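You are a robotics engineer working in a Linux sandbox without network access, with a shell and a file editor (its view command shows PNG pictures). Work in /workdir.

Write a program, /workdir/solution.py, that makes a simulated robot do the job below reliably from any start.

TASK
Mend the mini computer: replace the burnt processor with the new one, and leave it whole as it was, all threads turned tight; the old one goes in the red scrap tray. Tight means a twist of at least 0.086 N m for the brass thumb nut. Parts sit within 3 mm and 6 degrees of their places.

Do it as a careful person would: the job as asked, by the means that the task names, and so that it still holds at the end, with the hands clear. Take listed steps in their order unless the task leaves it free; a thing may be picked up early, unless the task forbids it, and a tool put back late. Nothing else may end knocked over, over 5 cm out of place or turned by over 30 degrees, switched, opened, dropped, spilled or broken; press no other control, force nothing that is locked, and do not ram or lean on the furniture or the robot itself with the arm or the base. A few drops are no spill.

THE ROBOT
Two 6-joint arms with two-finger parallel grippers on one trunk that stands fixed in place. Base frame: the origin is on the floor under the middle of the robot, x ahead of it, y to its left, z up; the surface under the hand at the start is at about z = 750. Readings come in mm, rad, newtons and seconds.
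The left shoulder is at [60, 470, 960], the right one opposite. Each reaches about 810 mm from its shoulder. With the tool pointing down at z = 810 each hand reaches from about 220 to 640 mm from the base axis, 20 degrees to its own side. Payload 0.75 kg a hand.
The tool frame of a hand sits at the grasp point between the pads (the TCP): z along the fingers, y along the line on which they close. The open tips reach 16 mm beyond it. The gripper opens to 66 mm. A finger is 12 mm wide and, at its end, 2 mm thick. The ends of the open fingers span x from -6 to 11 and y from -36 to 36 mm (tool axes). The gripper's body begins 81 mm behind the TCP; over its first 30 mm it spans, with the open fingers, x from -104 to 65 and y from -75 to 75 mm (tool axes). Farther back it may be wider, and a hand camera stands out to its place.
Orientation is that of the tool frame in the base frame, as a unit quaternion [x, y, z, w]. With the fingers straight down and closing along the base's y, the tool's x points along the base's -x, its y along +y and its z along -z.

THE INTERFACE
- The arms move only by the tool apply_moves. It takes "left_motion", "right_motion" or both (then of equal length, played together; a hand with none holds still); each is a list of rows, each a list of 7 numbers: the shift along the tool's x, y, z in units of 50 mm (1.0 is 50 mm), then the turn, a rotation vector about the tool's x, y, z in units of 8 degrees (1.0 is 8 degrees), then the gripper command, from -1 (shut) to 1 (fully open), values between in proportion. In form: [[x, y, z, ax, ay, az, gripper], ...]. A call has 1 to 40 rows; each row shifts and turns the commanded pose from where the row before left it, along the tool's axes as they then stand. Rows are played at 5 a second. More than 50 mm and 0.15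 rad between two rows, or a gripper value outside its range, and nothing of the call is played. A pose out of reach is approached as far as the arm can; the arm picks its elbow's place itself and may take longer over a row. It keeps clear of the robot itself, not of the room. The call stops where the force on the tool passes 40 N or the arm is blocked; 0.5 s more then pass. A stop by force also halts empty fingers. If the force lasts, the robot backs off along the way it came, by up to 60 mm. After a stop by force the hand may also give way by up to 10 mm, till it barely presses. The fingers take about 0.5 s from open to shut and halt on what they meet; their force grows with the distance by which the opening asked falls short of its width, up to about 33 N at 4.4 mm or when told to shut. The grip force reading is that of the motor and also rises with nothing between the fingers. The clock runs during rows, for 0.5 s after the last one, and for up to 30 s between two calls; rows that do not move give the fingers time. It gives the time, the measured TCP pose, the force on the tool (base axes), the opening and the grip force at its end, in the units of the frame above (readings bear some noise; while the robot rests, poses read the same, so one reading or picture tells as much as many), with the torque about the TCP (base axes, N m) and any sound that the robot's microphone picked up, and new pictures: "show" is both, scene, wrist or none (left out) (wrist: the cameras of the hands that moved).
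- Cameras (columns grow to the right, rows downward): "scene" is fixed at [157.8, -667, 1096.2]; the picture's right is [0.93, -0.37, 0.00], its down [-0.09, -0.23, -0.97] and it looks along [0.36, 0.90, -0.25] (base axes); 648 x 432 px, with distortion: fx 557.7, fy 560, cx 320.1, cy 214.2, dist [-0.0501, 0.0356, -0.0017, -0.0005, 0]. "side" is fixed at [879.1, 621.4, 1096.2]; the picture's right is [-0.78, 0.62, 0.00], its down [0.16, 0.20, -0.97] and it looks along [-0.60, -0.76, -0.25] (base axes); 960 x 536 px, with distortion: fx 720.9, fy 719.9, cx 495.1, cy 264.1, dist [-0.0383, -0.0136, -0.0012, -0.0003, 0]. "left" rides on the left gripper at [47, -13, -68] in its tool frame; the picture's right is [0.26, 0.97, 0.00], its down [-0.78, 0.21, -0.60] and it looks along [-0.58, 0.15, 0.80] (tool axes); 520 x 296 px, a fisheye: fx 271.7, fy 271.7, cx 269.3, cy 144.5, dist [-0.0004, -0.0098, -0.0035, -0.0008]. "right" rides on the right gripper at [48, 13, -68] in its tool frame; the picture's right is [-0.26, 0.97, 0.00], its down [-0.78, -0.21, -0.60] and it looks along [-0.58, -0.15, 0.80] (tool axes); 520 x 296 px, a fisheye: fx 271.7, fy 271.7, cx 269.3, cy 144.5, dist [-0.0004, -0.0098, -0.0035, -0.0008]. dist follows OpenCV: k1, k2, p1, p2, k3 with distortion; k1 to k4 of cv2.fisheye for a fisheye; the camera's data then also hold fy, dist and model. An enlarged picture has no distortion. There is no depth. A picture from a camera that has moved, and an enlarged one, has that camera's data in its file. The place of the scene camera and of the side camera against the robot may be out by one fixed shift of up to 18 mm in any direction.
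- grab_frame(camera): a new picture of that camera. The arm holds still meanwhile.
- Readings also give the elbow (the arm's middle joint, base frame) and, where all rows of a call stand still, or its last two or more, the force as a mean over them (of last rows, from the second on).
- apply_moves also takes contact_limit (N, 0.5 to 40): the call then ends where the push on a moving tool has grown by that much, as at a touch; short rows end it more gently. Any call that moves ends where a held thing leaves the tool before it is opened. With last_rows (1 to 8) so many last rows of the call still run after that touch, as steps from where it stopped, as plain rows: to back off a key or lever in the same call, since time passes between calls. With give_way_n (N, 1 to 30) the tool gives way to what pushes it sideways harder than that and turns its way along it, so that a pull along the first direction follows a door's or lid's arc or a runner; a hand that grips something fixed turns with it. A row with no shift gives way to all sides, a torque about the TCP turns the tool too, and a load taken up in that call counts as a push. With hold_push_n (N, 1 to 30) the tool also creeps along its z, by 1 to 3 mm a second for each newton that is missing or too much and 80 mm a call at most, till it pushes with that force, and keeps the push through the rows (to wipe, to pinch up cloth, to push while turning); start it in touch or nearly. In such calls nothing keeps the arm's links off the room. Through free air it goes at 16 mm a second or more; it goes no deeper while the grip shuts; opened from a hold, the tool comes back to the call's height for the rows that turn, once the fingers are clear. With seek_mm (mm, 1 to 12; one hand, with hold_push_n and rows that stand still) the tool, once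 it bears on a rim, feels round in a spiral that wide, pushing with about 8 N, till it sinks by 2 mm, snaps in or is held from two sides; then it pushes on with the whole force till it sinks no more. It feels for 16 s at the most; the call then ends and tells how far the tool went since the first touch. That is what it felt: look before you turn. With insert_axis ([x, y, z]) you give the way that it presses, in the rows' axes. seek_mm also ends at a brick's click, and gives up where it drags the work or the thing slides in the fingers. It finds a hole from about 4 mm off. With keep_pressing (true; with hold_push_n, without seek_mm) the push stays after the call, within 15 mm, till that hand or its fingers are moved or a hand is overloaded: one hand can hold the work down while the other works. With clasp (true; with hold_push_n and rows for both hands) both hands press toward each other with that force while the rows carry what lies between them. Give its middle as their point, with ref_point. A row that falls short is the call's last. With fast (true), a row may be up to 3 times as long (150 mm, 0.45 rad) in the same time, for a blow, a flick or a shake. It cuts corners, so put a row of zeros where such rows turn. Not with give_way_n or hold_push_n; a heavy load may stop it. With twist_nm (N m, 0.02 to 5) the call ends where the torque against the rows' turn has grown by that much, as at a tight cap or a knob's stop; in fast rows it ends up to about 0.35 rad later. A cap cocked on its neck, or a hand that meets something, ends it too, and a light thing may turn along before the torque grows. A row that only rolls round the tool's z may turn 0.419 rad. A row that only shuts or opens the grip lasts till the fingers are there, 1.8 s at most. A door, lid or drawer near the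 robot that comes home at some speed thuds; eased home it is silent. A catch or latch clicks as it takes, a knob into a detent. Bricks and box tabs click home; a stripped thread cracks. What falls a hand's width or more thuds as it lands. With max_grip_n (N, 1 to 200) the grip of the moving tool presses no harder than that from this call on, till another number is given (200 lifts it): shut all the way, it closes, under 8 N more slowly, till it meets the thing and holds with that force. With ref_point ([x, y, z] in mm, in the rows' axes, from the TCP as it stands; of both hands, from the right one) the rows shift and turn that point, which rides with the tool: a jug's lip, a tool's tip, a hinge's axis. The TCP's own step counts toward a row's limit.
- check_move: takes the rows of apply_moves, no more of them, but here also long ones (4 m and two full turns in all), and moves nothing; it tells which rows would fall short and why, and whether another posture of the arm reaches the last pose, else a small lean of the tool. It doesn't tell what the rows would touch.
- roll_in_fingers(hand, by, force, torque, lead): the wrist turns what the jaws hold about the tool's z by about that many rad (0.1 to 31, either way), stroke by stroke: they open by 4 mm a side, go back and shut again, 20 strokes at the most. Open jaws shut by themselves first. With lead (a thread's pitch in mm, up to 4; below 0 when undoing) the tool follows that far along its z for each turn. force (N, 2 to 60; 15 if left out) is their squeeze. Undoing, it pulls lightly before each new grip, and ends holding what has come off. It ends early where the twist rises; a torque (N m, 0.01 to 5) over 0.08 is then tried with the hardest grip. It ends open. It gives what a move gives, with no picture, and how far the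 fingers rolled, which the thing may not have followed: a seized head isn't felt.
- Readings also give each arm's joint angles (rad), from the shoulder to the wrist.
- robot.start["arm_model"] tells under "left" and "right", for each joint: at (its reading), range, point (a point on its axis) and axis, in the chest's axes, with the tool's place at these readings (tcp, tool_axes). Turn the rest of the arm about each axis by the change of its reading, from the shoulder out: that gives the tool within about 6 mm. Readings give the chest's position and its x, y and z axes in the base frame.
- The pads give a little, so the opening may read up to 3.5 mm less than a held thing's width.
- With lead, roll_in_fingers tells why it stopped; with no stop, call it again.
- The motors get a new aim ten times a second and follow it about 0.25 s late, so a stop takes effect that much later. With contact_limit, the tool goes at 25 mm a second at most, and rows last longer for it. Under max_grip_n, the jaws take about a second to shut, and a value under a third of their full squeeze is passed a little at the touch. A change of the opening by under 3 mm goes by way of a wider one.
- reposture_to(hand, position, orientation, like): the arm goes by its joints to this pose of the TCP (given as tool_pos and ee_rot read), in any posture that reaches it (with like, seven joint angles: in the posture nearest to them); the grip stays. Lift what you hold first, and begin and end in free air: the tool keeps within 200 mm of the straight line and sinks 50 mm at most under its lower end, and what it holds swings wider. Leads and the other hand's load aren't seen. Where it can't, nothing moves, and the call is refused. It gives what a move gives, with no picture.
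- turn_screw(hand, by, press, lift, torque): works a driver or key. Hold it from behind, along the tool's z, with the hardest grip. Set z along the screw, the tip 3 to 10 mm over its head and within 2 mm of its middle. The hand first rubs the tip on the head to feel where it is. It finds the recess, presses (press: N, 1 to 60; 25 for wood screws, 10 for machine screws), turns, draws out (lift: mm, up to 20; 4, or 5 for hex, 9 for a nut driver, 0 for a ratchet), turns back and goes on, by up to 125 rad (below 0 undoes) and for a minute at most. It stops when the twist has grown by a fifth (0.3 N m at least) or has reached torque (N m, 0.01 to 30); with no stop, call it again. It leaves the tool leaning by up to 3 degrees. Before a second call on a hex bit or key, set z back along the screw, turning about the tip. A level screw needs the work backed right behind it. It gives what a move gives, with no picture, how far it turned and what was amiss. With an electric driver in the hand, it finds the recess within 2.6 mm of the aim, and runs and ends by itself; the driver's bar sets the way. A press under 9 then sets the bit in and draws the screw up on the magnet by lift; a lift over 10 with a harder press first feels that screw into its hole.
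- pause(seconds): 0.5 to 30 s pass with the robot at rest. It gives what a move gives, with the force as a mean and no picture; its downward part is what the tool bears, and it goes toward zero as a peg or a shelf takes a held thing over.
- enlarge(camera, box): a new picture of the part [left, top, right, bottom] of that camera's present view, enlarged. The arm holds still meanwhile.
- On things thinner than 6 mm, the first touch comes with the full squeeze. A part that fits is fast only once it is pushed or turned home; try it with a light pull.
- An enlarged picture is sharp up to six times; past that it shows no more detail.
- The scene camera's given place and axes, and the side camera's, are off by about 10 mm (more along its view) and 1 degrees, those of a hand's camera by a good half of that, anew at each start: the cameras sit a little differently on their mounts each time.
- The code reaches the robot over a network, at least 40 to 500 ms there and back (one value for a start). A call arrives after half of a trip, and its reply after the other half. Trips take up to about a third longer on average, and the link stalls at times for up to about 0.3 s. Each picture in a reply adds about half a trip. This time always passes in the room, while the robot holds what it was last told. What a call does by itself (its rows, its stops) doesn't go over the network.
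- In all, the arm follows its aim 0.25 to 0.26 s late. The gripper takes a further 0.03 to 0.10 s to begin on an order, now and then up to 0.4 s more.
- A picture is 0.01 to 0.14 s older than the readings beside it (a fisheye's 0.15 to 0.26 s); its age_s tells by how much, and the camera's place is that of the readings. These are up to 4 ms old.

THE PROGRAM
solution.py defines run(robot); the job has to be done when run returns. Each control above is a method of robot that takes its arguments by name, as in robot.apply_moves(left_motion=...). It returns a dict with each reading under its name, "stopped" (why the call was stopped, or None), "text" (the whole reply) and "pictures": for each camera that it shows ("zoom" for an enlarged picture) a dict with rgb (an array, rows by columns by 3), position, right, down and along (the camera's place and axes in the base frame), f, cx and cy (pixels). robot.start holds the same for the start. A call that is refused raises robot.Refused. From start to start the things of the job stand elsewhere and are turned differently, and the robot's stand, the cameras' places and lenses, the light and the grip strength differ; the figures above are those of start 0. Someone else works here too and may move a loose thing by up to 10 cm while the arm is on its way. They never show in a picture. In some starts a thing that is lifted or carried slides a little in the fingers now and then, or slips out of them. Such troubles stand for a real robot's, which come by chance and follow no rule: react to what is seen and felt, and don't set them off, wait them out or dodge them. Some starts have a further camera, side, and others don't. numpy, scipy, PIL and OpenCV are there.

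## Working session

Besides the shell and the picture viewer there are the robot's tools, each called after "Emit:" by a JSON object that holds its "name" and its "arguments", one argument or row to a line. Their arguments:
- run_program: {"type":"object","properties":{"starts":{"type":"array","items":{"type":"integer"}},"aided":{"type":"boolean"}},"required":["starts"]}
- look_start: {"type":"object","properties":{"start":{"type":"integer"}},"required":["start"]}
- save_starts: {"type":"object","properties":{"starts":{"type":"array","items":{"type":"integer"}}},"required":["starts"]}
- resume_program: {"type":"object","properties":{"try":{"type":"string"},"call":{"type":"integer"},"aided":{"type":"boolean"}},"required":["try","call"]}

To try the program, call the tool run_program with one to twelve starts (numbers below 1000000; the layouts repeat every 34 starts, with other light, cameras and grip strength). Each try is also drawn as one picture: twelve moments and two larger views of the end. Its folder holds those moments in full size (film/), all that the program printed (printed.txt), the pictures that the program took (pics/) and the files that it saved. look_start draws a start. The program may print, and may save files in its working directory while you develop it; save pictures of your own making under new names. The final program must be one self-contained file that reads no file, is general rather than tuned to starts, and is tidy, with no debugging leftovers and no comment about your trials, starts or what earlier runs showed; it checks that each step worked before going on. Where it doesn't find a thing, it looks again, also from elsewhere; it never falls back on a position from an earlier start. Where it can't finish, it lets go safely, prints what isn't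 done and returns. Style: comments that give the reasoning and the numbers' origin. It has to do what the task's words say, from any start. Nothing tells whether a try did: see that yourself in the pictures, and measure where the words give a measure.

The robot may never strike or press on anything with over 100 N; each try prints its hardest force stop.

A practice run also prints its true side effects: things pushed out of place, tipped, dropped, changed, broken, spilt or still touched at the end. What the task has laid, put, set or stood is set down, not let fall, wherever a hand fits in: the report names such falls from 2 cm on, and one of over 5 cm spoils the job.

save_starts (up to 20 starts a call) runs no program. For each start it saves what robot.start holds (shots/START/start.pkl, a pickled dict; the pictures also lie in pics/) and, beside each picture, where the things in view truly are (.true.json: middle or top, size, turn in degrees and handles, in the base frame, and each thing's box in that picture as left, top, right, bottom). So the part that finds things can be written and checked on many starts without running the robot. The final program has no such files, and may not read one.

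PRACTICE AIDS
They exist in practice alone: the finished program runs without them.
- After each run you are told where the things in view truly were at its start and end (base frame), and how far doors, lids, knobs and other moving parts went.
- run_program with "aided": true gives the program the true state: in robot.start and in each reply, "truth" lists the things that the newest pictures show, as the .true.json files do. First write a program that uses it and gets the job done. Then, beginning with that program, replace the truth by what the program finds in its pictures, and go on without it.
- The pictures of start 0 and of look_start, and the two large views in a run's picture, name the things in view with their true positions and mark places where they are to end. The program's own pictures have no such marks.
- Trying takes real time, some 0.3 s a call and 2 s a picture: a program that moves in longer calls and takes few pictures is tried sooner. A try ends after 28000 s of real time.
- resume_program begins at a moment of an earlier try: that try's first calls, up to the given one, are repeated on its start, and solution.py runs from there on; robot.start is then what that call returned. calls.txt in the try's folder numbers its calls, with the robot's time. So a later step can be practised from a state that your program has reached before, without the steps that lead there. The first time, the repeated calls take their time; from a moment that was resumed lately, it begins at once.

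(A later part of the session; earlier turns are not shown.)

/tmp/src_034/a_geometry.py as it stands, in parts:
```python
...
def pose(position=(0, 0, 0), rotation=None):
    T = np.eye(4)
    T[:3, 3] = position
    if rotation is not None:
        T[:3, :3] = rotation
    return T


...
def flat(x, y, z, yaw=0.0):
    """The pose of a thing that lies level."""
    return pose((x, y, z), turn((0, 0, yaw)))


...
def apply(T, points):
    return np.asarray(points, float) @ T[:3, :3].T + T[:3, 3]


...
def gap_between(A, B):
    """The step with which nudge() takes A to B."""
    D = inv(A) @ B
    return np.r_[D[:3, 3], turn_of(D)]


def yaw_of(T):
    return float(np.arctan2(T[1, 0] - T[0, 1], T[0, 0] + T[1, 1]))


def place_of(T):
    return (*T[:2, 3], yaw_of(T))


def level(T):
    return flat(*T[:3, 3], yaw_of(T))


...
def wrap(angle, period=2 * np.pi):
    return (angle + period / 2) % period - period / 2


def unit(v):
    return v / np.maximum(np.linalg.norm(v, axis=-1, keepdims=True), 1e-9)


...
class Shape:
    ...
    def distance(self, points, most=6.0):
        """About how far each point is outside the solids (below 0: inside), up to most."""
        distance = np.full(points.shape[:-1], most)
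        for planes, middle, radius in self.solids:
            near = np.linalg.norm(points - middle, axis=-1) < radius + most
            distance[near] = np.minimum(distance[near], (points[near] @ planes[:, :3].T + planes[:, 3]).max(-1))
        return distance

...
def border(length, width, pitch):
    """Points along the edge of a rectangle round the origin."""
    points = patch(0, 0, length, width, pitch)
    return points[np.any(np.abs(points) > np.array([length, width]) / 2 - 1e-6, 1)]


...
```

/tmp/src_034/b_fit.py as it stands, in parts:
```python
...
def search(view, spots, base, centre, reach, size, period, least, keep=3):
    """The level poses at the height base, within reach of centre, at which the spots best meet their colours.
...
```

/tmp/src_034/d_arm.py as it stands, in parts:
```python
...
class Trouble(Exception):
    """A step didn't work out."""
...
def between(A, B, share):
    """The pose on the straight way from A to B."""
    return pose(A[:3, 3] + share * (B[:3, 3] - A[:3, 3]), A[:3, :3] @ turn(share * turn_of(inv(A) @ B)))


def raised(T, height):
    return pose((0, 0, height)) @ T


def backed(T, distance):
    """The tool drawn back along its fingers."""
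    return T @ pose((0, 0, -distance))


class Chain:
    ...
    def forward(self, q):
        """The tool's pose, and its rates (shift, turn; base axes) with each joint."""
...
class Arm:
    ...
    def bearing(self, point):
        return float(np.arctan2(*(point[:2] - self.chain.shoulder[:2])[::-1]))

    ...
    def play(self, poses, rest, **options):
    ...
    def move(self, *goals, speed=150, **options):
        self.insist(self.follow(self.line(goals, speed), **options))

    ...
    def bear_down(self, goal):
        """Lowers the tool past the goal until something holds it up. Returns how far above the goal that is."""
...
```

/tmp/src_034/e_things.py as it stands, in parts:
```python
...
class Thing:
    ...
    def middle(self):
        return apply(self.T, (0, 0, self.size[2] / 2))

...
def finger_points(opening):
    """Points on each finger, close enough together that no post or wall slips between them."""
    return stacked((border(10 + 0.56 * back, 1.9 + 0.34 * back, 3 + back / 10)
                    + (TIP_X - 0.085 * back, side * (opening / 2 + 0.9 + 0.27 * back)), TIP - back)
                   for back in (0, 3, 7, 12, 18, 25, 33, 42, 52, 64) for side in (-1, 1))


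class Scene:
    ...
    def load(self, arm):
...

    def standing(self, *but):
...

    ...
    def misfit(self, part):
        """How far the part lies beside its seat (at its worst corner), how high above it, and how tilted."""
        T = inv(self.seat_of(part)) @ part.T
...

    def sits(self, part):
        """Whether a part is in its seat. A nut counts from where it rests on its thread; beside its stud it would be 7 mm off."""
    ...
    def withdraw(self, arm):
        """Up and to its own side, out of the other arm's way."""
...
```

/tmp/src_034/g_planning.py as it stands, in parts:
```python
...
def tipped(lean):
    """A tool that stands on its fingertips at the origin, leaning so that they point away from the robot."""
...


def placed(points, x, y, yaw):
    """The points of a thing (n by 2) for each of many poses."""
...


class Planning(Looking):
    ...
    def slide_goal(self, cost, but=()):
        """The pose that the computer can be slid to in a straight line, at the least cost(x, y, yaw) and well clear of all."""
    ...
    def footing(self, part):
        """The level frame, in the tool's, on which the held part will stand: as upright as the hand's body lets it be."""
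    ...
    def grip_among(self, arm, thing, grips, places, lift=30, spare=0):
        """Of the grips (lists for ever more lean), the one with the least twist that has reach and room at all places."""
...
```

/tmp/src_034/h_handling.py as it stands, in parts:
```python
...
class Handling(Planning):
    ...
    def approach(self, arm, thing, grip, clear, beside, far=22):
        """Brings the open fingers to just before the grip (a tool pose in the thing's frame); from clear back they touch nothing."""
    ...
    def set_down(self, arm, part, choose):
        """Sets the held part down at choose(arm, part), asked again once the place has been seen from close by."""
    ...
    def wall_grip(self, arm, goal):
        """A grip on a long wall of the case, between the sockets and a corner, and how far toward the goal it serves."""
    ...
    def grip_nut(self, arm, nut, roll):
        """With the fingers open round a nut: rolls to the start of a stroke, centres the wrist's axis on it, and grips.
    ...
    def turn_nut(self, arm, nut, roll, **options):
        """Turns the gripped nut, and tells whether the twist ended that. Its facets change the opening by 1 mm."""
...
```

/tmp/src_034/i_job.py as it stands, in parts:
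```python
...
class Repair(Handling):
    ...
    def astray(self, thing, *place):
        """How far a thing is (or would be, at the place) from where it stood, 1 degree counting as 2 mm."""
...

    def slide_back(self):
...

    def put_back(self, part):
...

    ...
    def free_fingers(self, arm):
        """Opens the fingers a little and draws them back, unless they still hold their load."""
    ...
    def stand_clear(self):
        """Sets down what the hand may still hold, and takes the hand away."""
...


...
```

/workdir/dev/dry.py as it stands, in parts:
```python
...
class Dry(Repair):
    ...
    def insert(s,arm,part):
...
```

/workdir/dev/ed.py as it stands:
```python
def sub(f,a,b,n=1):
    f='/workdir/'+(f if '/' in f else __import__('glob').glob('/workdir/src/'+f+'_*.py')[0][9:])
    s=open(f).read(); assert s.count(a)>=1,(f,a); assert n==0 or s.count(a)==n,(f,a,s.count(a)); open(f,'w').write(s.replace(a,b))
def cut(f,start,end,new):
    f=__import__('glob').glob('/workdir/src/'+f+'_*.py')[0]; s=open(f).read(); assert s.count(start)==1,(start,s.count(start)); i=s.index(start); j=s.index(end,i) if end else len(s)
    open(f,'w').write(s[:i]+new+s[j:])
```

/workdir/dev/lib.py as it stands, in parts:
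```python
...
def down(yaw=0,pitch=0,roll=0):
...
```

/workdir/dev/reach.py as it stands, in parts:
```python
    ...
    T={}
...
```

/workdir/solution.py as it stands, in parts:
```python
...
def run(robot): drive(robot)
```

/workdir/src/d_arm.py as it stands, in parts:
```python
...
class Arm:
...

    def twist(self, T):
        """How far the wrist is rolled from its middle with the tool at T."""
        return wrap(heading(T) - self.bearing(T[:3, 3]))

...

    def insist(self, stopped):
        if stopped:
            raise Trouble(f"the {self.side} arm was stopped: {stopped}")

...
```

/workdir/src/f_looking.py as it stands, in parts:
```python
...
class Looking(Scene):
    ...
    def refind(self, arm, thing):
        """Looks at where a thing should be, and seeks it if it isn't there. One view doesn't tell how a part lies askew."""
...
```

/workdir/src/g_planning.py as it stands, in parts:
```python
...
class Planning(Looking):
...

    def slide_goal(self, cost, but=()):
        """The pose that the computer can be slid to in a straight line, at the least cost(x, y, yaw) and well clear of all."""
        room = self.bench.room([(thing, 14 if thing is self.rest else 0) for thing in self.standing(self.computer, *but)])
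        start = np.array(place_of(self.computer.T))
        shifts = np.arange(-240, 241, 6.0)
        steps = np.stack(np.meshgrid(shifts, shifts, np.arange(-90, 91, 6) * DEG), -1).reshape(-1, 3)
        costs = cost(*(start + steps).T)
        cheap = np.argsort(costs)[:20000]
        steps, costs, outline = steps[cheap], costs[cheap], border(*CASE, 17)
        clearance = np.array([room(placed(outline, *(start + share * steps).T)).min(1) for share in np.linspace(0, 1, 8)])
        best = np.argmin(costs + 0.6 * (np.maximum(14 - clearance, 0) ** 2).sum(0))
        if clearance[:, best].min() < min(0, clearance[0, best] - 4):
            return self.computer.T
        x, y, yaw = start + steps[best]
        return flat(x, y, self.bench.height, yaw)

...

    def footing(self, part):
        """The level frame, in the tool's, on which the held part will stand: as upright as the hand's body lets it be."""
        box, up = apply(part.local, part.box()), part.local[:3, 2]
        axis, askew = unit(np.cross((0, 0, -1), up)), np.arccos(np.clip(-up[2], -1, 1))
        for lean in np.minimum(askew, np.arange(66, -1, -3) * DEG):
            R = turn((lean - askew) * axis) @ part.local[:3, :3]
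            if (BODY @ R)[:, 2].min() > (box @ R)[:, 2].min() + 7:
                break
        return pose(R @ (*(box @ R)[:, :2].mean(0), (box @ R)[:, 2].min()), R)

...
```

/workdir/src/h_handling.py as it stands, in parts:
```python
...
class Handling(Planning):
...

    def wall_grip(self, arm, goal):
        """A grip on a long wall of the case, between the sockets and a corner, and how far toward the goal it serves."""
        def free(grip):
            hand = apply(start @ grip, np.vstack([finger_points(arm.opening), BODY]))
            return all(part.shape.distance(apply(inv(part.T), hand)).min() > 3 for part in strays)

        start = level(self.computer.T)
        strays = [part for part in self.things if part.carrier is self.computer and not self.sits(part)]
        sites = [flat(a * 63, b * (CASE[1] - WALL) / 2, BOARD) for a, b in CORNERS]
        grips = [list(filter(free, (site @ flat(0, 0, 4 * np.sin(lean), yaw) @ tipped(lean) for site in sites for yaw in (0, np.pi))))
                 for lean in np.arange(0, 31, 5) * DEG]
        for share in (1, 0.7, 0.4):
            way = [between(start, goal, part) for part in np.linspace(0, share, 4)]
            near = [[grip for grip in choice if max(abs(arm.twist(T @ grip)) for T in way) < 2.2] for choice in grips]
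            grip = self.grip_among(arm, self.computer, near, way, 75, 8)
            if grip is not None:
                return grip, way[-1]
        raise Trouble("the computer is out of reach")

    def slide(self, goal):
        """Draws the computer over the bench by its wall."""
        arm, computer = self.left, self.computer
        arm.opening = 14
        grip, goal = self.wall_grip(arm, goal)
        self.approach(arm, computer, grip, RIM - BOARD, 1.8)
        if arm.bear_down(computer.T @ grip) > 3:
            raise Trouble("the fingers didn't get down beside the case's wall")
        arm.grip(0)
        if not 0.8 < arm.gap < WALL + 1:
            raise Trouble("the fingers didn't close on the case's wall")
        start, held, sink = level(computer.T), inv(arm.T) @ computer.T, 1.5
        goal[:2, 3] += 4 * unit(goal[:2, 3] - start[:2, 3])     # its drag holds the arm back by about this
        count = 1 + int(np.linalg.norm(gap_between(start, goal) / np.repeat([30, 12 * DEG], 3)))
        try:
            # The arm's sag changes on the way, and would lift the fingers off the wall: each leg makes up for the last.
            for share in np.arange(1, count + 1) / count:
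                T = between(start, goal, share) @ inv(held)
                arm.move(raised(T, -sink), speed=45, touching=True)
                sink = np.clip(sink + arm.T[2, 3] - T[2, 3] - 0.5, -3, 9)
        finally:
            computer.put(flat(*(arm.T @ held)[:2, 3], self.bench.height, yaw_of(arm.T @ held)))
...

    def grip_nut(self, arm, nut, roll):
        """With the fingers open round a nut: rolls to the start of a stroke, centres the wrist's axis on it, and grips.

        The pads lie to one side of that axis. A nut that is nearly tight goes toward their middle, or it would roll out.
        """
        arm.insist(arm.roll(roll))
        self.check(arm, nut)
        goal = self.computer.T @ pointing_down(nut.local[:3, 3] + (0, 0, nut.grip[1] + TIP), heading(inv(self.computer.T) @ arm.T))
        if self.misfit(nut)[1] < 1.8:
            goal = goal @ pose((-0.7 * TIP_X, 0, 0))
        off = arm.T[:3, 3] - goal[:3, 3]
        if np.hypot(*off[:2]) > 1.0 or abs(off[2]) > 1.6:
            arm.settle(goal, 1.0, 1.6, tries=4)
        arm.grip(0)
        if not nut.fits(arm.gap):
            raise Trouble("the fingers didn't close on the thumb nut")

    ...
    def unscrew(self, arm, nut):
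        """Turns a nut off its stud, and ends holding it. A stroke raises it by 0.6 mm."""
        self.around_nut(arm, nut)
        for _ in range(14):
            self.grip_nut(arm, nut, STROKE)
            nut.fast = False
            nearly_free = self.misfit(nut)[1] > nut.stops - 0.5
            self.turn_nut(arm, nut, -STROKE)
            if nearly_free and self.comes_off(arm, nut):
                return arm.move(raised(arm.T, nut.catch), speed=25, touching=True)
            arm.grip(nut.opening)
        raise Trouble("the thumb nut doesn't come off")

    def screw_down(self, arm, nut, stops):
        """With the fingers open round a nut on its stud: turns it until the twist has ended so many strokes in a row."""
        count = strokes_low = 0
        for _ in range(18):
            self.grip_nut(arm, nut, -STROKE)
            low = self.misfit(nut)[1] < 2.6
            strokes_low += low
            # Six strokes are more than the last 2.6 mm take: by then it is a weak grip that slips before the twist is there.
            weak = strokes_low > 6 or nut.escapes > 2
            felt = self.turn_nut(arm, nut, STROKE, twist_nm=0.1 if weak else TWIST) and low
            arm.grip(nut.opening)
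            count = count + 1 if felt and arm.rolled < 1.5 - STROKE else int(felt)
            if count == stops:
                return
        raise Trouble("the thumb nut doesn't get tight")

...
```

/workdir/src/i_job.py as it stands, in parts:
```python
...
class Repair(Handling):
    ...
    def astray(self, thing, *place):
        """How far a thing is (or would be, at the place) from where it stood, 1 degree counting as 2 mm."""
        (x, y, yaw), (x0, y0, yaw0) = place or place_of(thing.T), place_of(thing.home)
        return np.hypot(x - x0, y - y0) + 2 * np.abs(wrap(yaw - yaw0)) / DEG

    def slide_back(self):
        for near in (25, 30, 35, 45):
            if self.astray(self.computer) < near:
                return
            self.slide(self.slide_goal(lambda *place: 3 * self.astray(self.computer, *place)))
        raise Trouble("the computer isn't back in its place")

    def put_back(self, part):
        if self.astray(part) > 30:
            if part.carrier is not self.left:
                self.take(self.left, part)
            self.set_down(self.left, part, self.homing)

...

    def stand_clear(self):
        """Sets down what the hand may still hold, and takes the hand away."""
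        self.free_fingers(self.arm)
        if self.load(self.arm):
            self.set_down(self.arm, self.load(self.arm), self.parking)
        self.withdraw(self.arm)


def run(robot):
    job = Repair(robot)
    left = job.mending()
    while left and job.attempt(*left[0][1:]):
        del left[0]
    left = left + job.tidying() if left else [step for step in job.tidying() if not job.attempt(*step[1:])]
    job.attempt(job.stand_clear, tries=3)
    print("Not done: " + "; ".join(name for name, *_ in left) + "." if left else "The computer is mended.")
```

```bash
cd /workdir; python - <<'E'
import sys; sys.path.insert(0,'dev')
from ed import *
cut('g','    def slide_goal(','    def footing(','''    def slide_goal(self, cost, margin, but=(), creep=0.0):
        """The pose that the computer can be slid to in a straight line, at the least cost(x, y, yaw) and margin clear of all.

        From there it is to have room for creeping that far toward the shoulder.
        """
        room = self.bench.room([(thing, 14 if thing is self.rest else 0) for thing in self.standing(self.computer, *but)])
        start = np.array(place_of(self.computer.T))
        shifts = np.arange(-240, 241, 6.0)
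        steps = np.stack(np.meshgrid(shifts, shifts, np.arange(-90, 91, 6) * DEG), -1).reshape(-1, 3)
        costs = cost(*(start + steps).T)
        cheap = np.argsort(costs)[:20000]
        steps, costs, outline = steps[cheap], costs[cheap], border(*CASE, 17)
        now, on_the_way = room(placed(outline, *start[:, None])), 0
        for share in np.arange(1, 8) / 7:
            points = placed(outline, *(start + share * steps).T)
            # A side that is too near to something already need only come no nearer.
            costs += 0.6 * np.maximum(np.minimum(now, margin) - room(points), 0).max(1) ** 2
            on_the_way |= np.any(room(points) < np.minimum(now - 4, 0), 1)
        points += creep * unit(self.left.chain.shoulder[:2] - start[:2])
        best = np.argmin(costs + 0.15 * np.maximum(margin - room(points).min(1), 0) ** 2)
        if on_the_way[best]:
            return self.computer.T
        x, y, yaw = start + steps[best]
        return flat(x, y, self.bench.height, yaw)

    def work_place(self, but=(), tool=None):
        """Nuts can be turned only with the fingers straight down. Each stroke draws the computer nearer, 25 mm in all.

        A tool pose that goes with the computer is to come within reach too. The wrist is 200 mm behind the TCP.
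        """
        def cost(x, y, yaw):
            short = np.maximum(self.left.distance(placed(points, x, y, yaw)).max(1) - (REACH - 20), 0)
            return np.hypot(x - x0, y - y0) + 70 * np.abs(yaw - yaw0) + 4 * short

        x0, y0, yaw0 = place_of(self.computer.T)
        points = np.array([(-STUD_X, 0), (STUD_X, 0)])
        if tool is not None:
            points = np.vstack([points, (inv(self.computer.T) @ backed(tool, 270))[:2, 3]])
        return self.slide_goal(cost, 14, but, 25)

''')
sub('g','on_the_way','blocked',0)
sub('g',"start[:, None])), 0","start[:, None])), False")
cut('h','    def wall_grip(','    def grip_nut(','''    def wall_grip(self, arm, goal):
        """A grip on a long wall of the case, between the sockets and a corner, and how far toward the goal it serves."""
        def free(grip):
            hand = apply(start @ grip, np.vstack([finger_points(arm.opening), BODY]))
            return all(part.shape.distance(apply(inv(part.T), hand)).min() > 3 for part in strays)

        def lever(site):
            """The twist (mm times the drag) that the grip has to give; the drag acts about 70 mm from the middle."""
            x, y, *_, yaw = gap_between(start, goal)
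            return abs(70 ** 2 * yaw - site[0, 3] * y + site[1, 3] * x) / np.linalg.norm((x, y, 70 * yaw, 1))

        start = level(self.computer.T)
        strays = [part for part in self.things if part.carrier is self.computer and not self.sits(part)]
        sites = [flat(a * 63, b * (CASE[1] - WALL) / 2, BOARD) for a, b in CORNERS]
        grips = [(lever(site) + 1.5 * lean / DEG, site @ flat(0, 0, 4 * np.sin(lean), yaw) @ tipped(lean))
                 for site in sites for yaw in (0, np.pi) for lean in np.arange(0, 31, 5) * DEG]
        for share in (1, 0.7, 0.4):
            way = [between(start, goal, part) for part in np.linspace(0, share, 4)]
            twists = [max(abs(arm.twist(T @ grip)) for T in way) for _, grip in grips]
            order = np.argsort([cost + 8 * twist for (cost, _), twist in zip(grips, twists)])
            grip = self.grip_among(arm, self.computer, ([grips[k][1]] for k in order if twists[k] < 2.2 and free(grips[k][1])), way, 75, 8)
            if grip is not None:
                return grip, way[-1]
        raise Trouble("the computer is out of reach")

    def slide(self, goal):
        """Draws the computer over the bench by its wall."""
        arm, computer = self.left, self.computer
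        arm.opening = 14
        grip, goal = self.wall_grip(arm, goal)
        self.approach(arm, computer, grip, RIM - BOARD, 1.8)
        if arm.bear_down(computer.T @ grip) > 3:
            raise Trouble("the fingers didn't get down beside the case's wall")
        arm.grip(0)
        if not 0.8 < arm.gap < WALL + 1:
            raise Trouble("the fingers didn't close on the case's wall")
        start, held, sink, lead = level(computer.T), inv(arm.T) @ computer.T, 1.0, 0.0
        goal[:2, 3] += 3 * unit(goal[:2, 3] - start[:2, 3])     # its drag holds the stiffer joints back by about this
        count = 1 + int(np.linalg.norm(gap_between(start, goal) / np.repeat([30, 12 * DEG], 3)))
        try:
            # Each leg makes up for what the last one showed: the arm's sag, which would lift the fingers off the wall,
            # and the lag of the waist, which is so soft that the drag holds it back by up to 0.08 rad.
            for share in np.minimum(np.arange(1, count + 4) / count, 1):
                T = between(start, goal, share) @ inv(held)
                arm.move(raised(arm.swung(T, lead), -sink), speed=25, touching=True)
                lag = arm.bearing(T[:3, 3]) - arm.bearing(arm.T[:3, 3])
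                sink, lead = np.clip(sink + arm.T[2, 3] - T[2, 3] - 0.5, -3, 9), np.clip(lead + lag, -0.1, 0.1)
                if share == 1 and abs(lag) < 0.01 or arm.gap > WALL + 1.5:      # done, or the wall twists in the fingers
                    break
            arm.relax()
        finally:
            computer.put(flat(*(arm.T @ held)[:2, 3], self.bench.height, yaw_of(arm.T @ held)))
        arm.grip(14)
        arm.move(raised(arm.T, 43), speed=60)
        self.refind(arm, computer)

''')
sub('d','''    def twist(self, T):''','''    def swung(self, T, angle):
        """T turned about the waist's axis."""
        return flat(*self.chain.shoulder, angle) @ pose(-self.chain.shoulder) @ T

    def twist(self, T):''')
sub('d','''    def insist(self, stopped):''','''    def relax(self):
        """Takes the aim back to where the arm stands, so that it pushes on nothing."""
        aims = self.aim, self.q + self.lag[:, 0]
        self.aim, self.heading = aims[1], np.zeros(6)
        self.insist(self.play([self.chain.forward(aim)[0] for aim in aims], 1))

    def insist(self, stopped):''')
sub('i','''        """How far a thing is (or would be, at the place) from where it stood, 1 degree counting as 2 mm."""''','''        """How far a thing is (or would be, at the place) from where it stood, 1 degree counting as 2 mm. 50 are allowed."""''')
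sub('i','''        return np.hypot(x - x0, y - y0) + 2 * np.abs(wrap(yaw - yaw0)) / DEG''','''        return np.hypot(np.hypot(x - x0, y - y0), 2 * wrap(yaw - yaw0) / DEG)''')
cut('i','    def slide_back(','    def put_back(','''    def slide_back(self):
        for near in (20, 22, 26, 30):
            if self.astray(self.computer) < near:
                return
            self.slide(self.slide_goal(lambda *place: 3 * self.astray(self.computer, *place), 4))
        if self.astray(self.computer) > 38:
            raise Trouble("the computer isn't back in its place")

''')
cut('i','    def stand_clear(','def run(robot)','''    def stand_clear(self):
        """Sets down what the hand may still hold, if need be where it first bears on something, and takes the hand away."""
        arm = self.arm
        self.free_fingers(arm)
        if self.load(arm):
            with contextlib.suppress(Trouble):
                self.set_down(arm, self.load(arm), self.parking)
        if self.load(arm):
            while arm.bear_down(raised(arm.T, -10)) < -2:
                pass
            self.load(arm).put(self.load(arm).T)
            self.free_fingers(arm)
        self.withdraw(arm)


''')
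# offset grip only for strokes with a twist
sub('h','''    def grip_nut(self, arm, nut, roll):
        """With the fingers open round a nut: rolls to the start of a stroke, centres the wrist's axis on it, and grips.

        The pads lie to one side of that axis. A nut that is nearly tight goes toward their middle, or it would roll out.
        """''','''    def grip_nut(self, arm, nut, roll, tight=-9.0):
        """With the fingers open round a nut: rolls to the start of a stroke, centres the wrist's axis on it, and grips.

        The pads lie to one side of that axis. Below the height tight the nut goes toward their middle, or the twist
        would roll it out; not always, since turning it off the axis drags the computer along.
        """''')
sub('h','''        if self.misfit(nut)[1] < 1.8:
            goal''','''        if self.misfit(nut)[1] < tight or nut.escapes:
            goal''')
sub('h','''        for _ in range(14):
            self.grip_nut(arm, nut, STROKE)
''','''        for stroke in range(14):
            self.grip_nut(arm, nut, STROKE, -9 if stroke else 1.8)
''')
sub('h','''            self.grip_nut(arm, nut, -STROKE)
''','''            self.grip_nut(arm, nut, -STROKE, 1.4)
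''')
sub('h','''        self.grip_nut(arm, nut, STROKE)
        self.turn_nut(arm, nut, STROKE - 4)''','''        self.grip_nut(arm, nut, STROKE, 1.8)
        self.turn_nut(arm, nut, STROKE - 4)''')
sub('h','def grip_nut(self, arm, nut, roll, tight=-9.0):','def grip_nut(self, arm, nut, roll, tight):')
E
cat > /tmp/h.py <<'E'
import re,glob,numpy as np
# height seen before each screw-down stroke that ended by torque, and before the strokes before
a=[];b=[]
for r in sorted(glob.glob('/workdir/runs/03[34]_start*')):
    h=None
    for l in open(r+'/log.txt'):
        m=re.search(r'fit nut\d.*SEAT \[\s*\S+\s+\S+\s+(\S+?)\s*\]',l)
        if m and 'BAD' not in l: h=float(m[1])
        m=re.search(r'roll (\S+) (\{.+\}) -> (\S+).*gap (\S+)',l)
        if m: (a if float(m[3])<2.5 else b).append(h)
print(np.percentile(a,[0,10,50,90,95,98,100]),len(a)); print(np.percentile(b,[0,2,5,10,25,50]),len(b))
E
python /tmp/h.py; cat dev/dry.py | head -60
```

```text
[-1.8 -0.5  0.3  0.9  1.   1.1  1.2] 114
[-1.1   0.26  0.6   1.    1.7   2.8 ] 331
"""offline dry run of the planning with an ideal robot and no pictures"""
import sys; sys.path.insert(0,'/workdir/dev')
from v import *
import v as V, time, traceback
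from reach import truth
class Rb:
    start=pickle.load(open('/workdir/shots/0/start.pkl','rb')); Refused=KeyError
def follow(a,path,**k):
    a.q=a.aim=path[-1].copy(); a.far=max(getattr(a,'far',0),a.distance(a.T[:3,3])); return None
Arm.follow=follow; Arm.run=lambda a,*x,**k:None
Arm.bear_down=lambda a,g:(a.move(g),0)[1]
class Dry(Repair):
    def see(s,*a): return True
    def view(s,*a): return None
    def spot(s,*a): return True
    def behind(s,*a): return None
    def calibrate(s,arm,*a,**k):
        for d,sw,p in ((290,0,0),(230,50,10),(230,-55,-12),(180,0,-15),(170,-10,12)): s.gaze(arm,s.computer.middle,d,sw*DEG,p*DEG)
    def marked_corner(s,*a): return 0
    def unscrew(s,arm,nut): s.around_nut(arm,nut); nut.put(nut.T,arm); arm.opening=0; arm.move(raised(arm.T,24))
    def screw_down(s,arm,nut,n): nut.put(s.seat_of(nut),s.computer)
    def ease_off(s,*a): pass
    def take(s,arm,part): arm.gap=part.size[1]-.5; super().take(arm,part)
    def insert(s,arm,part):
        m=arm.move
        def mv(*a,**k): m(*a,**k); arm.clicks+=1
        arm.move=mv; super().insert(arm,part); del arm.move
        part.put(s.seat_of(part,part.stops) if not part.round else part.T,arm)
    def slide(s,goal):
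        s.left.gap=3; a=s.computer.T; super().slide(goal); b=s.computer.T
        s.notes.append('slide %d/%d'%(np.linalg.norm((b-a)[:2,3]),wrap(yaw_of(b)-yaw_of(a))/DEG))
    def homing(s,*a):
        p=super().homing(*a); s.notes.append('rest back %d'%s.astray(s.rest,*place_of(p))); return p
    def hand_over(s,*a):
        p=super().hand_over(*a); s.notes.append('over %d %d'%(s.left.distance(p[:3,3]),s.right.distance(p[:3,3]))); return p
def build(i,rng=None):
    T=truth(i); J=Dry(Rb); J.notes=[]; b=J.bench; b.note=lambda *a,**k:None
    def at(n,z=750): return flat(*T[n]['centre'][:2],z,T[n]['yaw']*DEG)
    J.computer.put(at('opened mini computer')); J.rest.put(at('chip rest')); J.tray.put(at('red scrap tray'))
    cx,cy=(713,188) if i==31 else (T['red scrap tray']['centre'][0]+198,T['red scrap tray']['centre'][1]+298)
    if 'microfibre cloth' in T: cx,cy=T['microfibre cloth']['centre'][:2]
    edge=cx-378; w=(b.x>edge)&(b.y>cy-560)&(b.y<cy+640)
    w&=~((b.x>cx-103)&(abs(b.y-cy)<155)); w&=~((b.x>cx-120)&(abs(b.y-cy-305)<160)); w&=~((b.x>cx-55)&(abs(b.y-cy+273)<88)); w&=b.x<cx
    b.wood=w.astype(np.float32); b.edge=(edge,0)
    if rng is not None:
        t=[J.computer,J.rest,J.tray][rng.integers(3)]
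        for _ in range(200):
            a=rng.uniform(0,7); P=pose(np.r_[np.cos(a),np.sin(a),0]*rng.uniform(50,100))@t.T
            if b.room([(o,10) for o in J.standing(t,J.new)])(apply(P,t.box())).min()>4: t.put(P); break
        J.notes.append('moved '+t.name[4:])
    J.ready={J.left}; J.computer.home=J.computer.T; J.rest.home=J.rest.T; J.withdraw(J.right)
    return J
def go(i,rng=None,show=False):
    J=build(i,rng); t=time.time(); res='ok'
    try:
        for k,(name,step,*a) in enumerate(J.mending()+J.tidying()):
            if k: step(*a)
            if k==1: J.notes.append('studs %d'%J.stud_reach(*J.computer.T[:2,3],yaw_of(J.computer.T))[0])
            if k==8: J.snap=picture(J)
    except Exception as e: res='FAIL %s: %s'%(name,e if isinstance(e,Trouble) else traceback.format_exc()); J.snap=picture(J)
```

```bash
cd /workdir; ls; ls src dev; cat solution.py; wc -l src/*
```

```text
dev
pics
runs
shots
solution.py
src
start0
dev:
__pycache__
build.py
dl.py
drops.py
dry.py
ed.py
geomfit.py
lib.py
m0.py
mont.py
plot.py
reach.py
sk.py
top.py
v.py
x.py

src:
a_geometry.py
b_fit.py
c_models.py
d_arm.py
e_things.py
f_looking.py
g_planning.py
h_handling.py
i_job.py
import sys; sys.path.insert(0,'/workdir/dev')
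from x import *
def run(robot): drive(robot)
   337 src/a_geometry.py
   301 src/b_fit.py
   184 src/c_models.py
   301 src/d_arm.py
   279 src/e_things.py
   340 src/f_looking.py
   195 src/g_planning.py
   320 src/h_handling.py
   259 src/i_job.py
  2516 total
```

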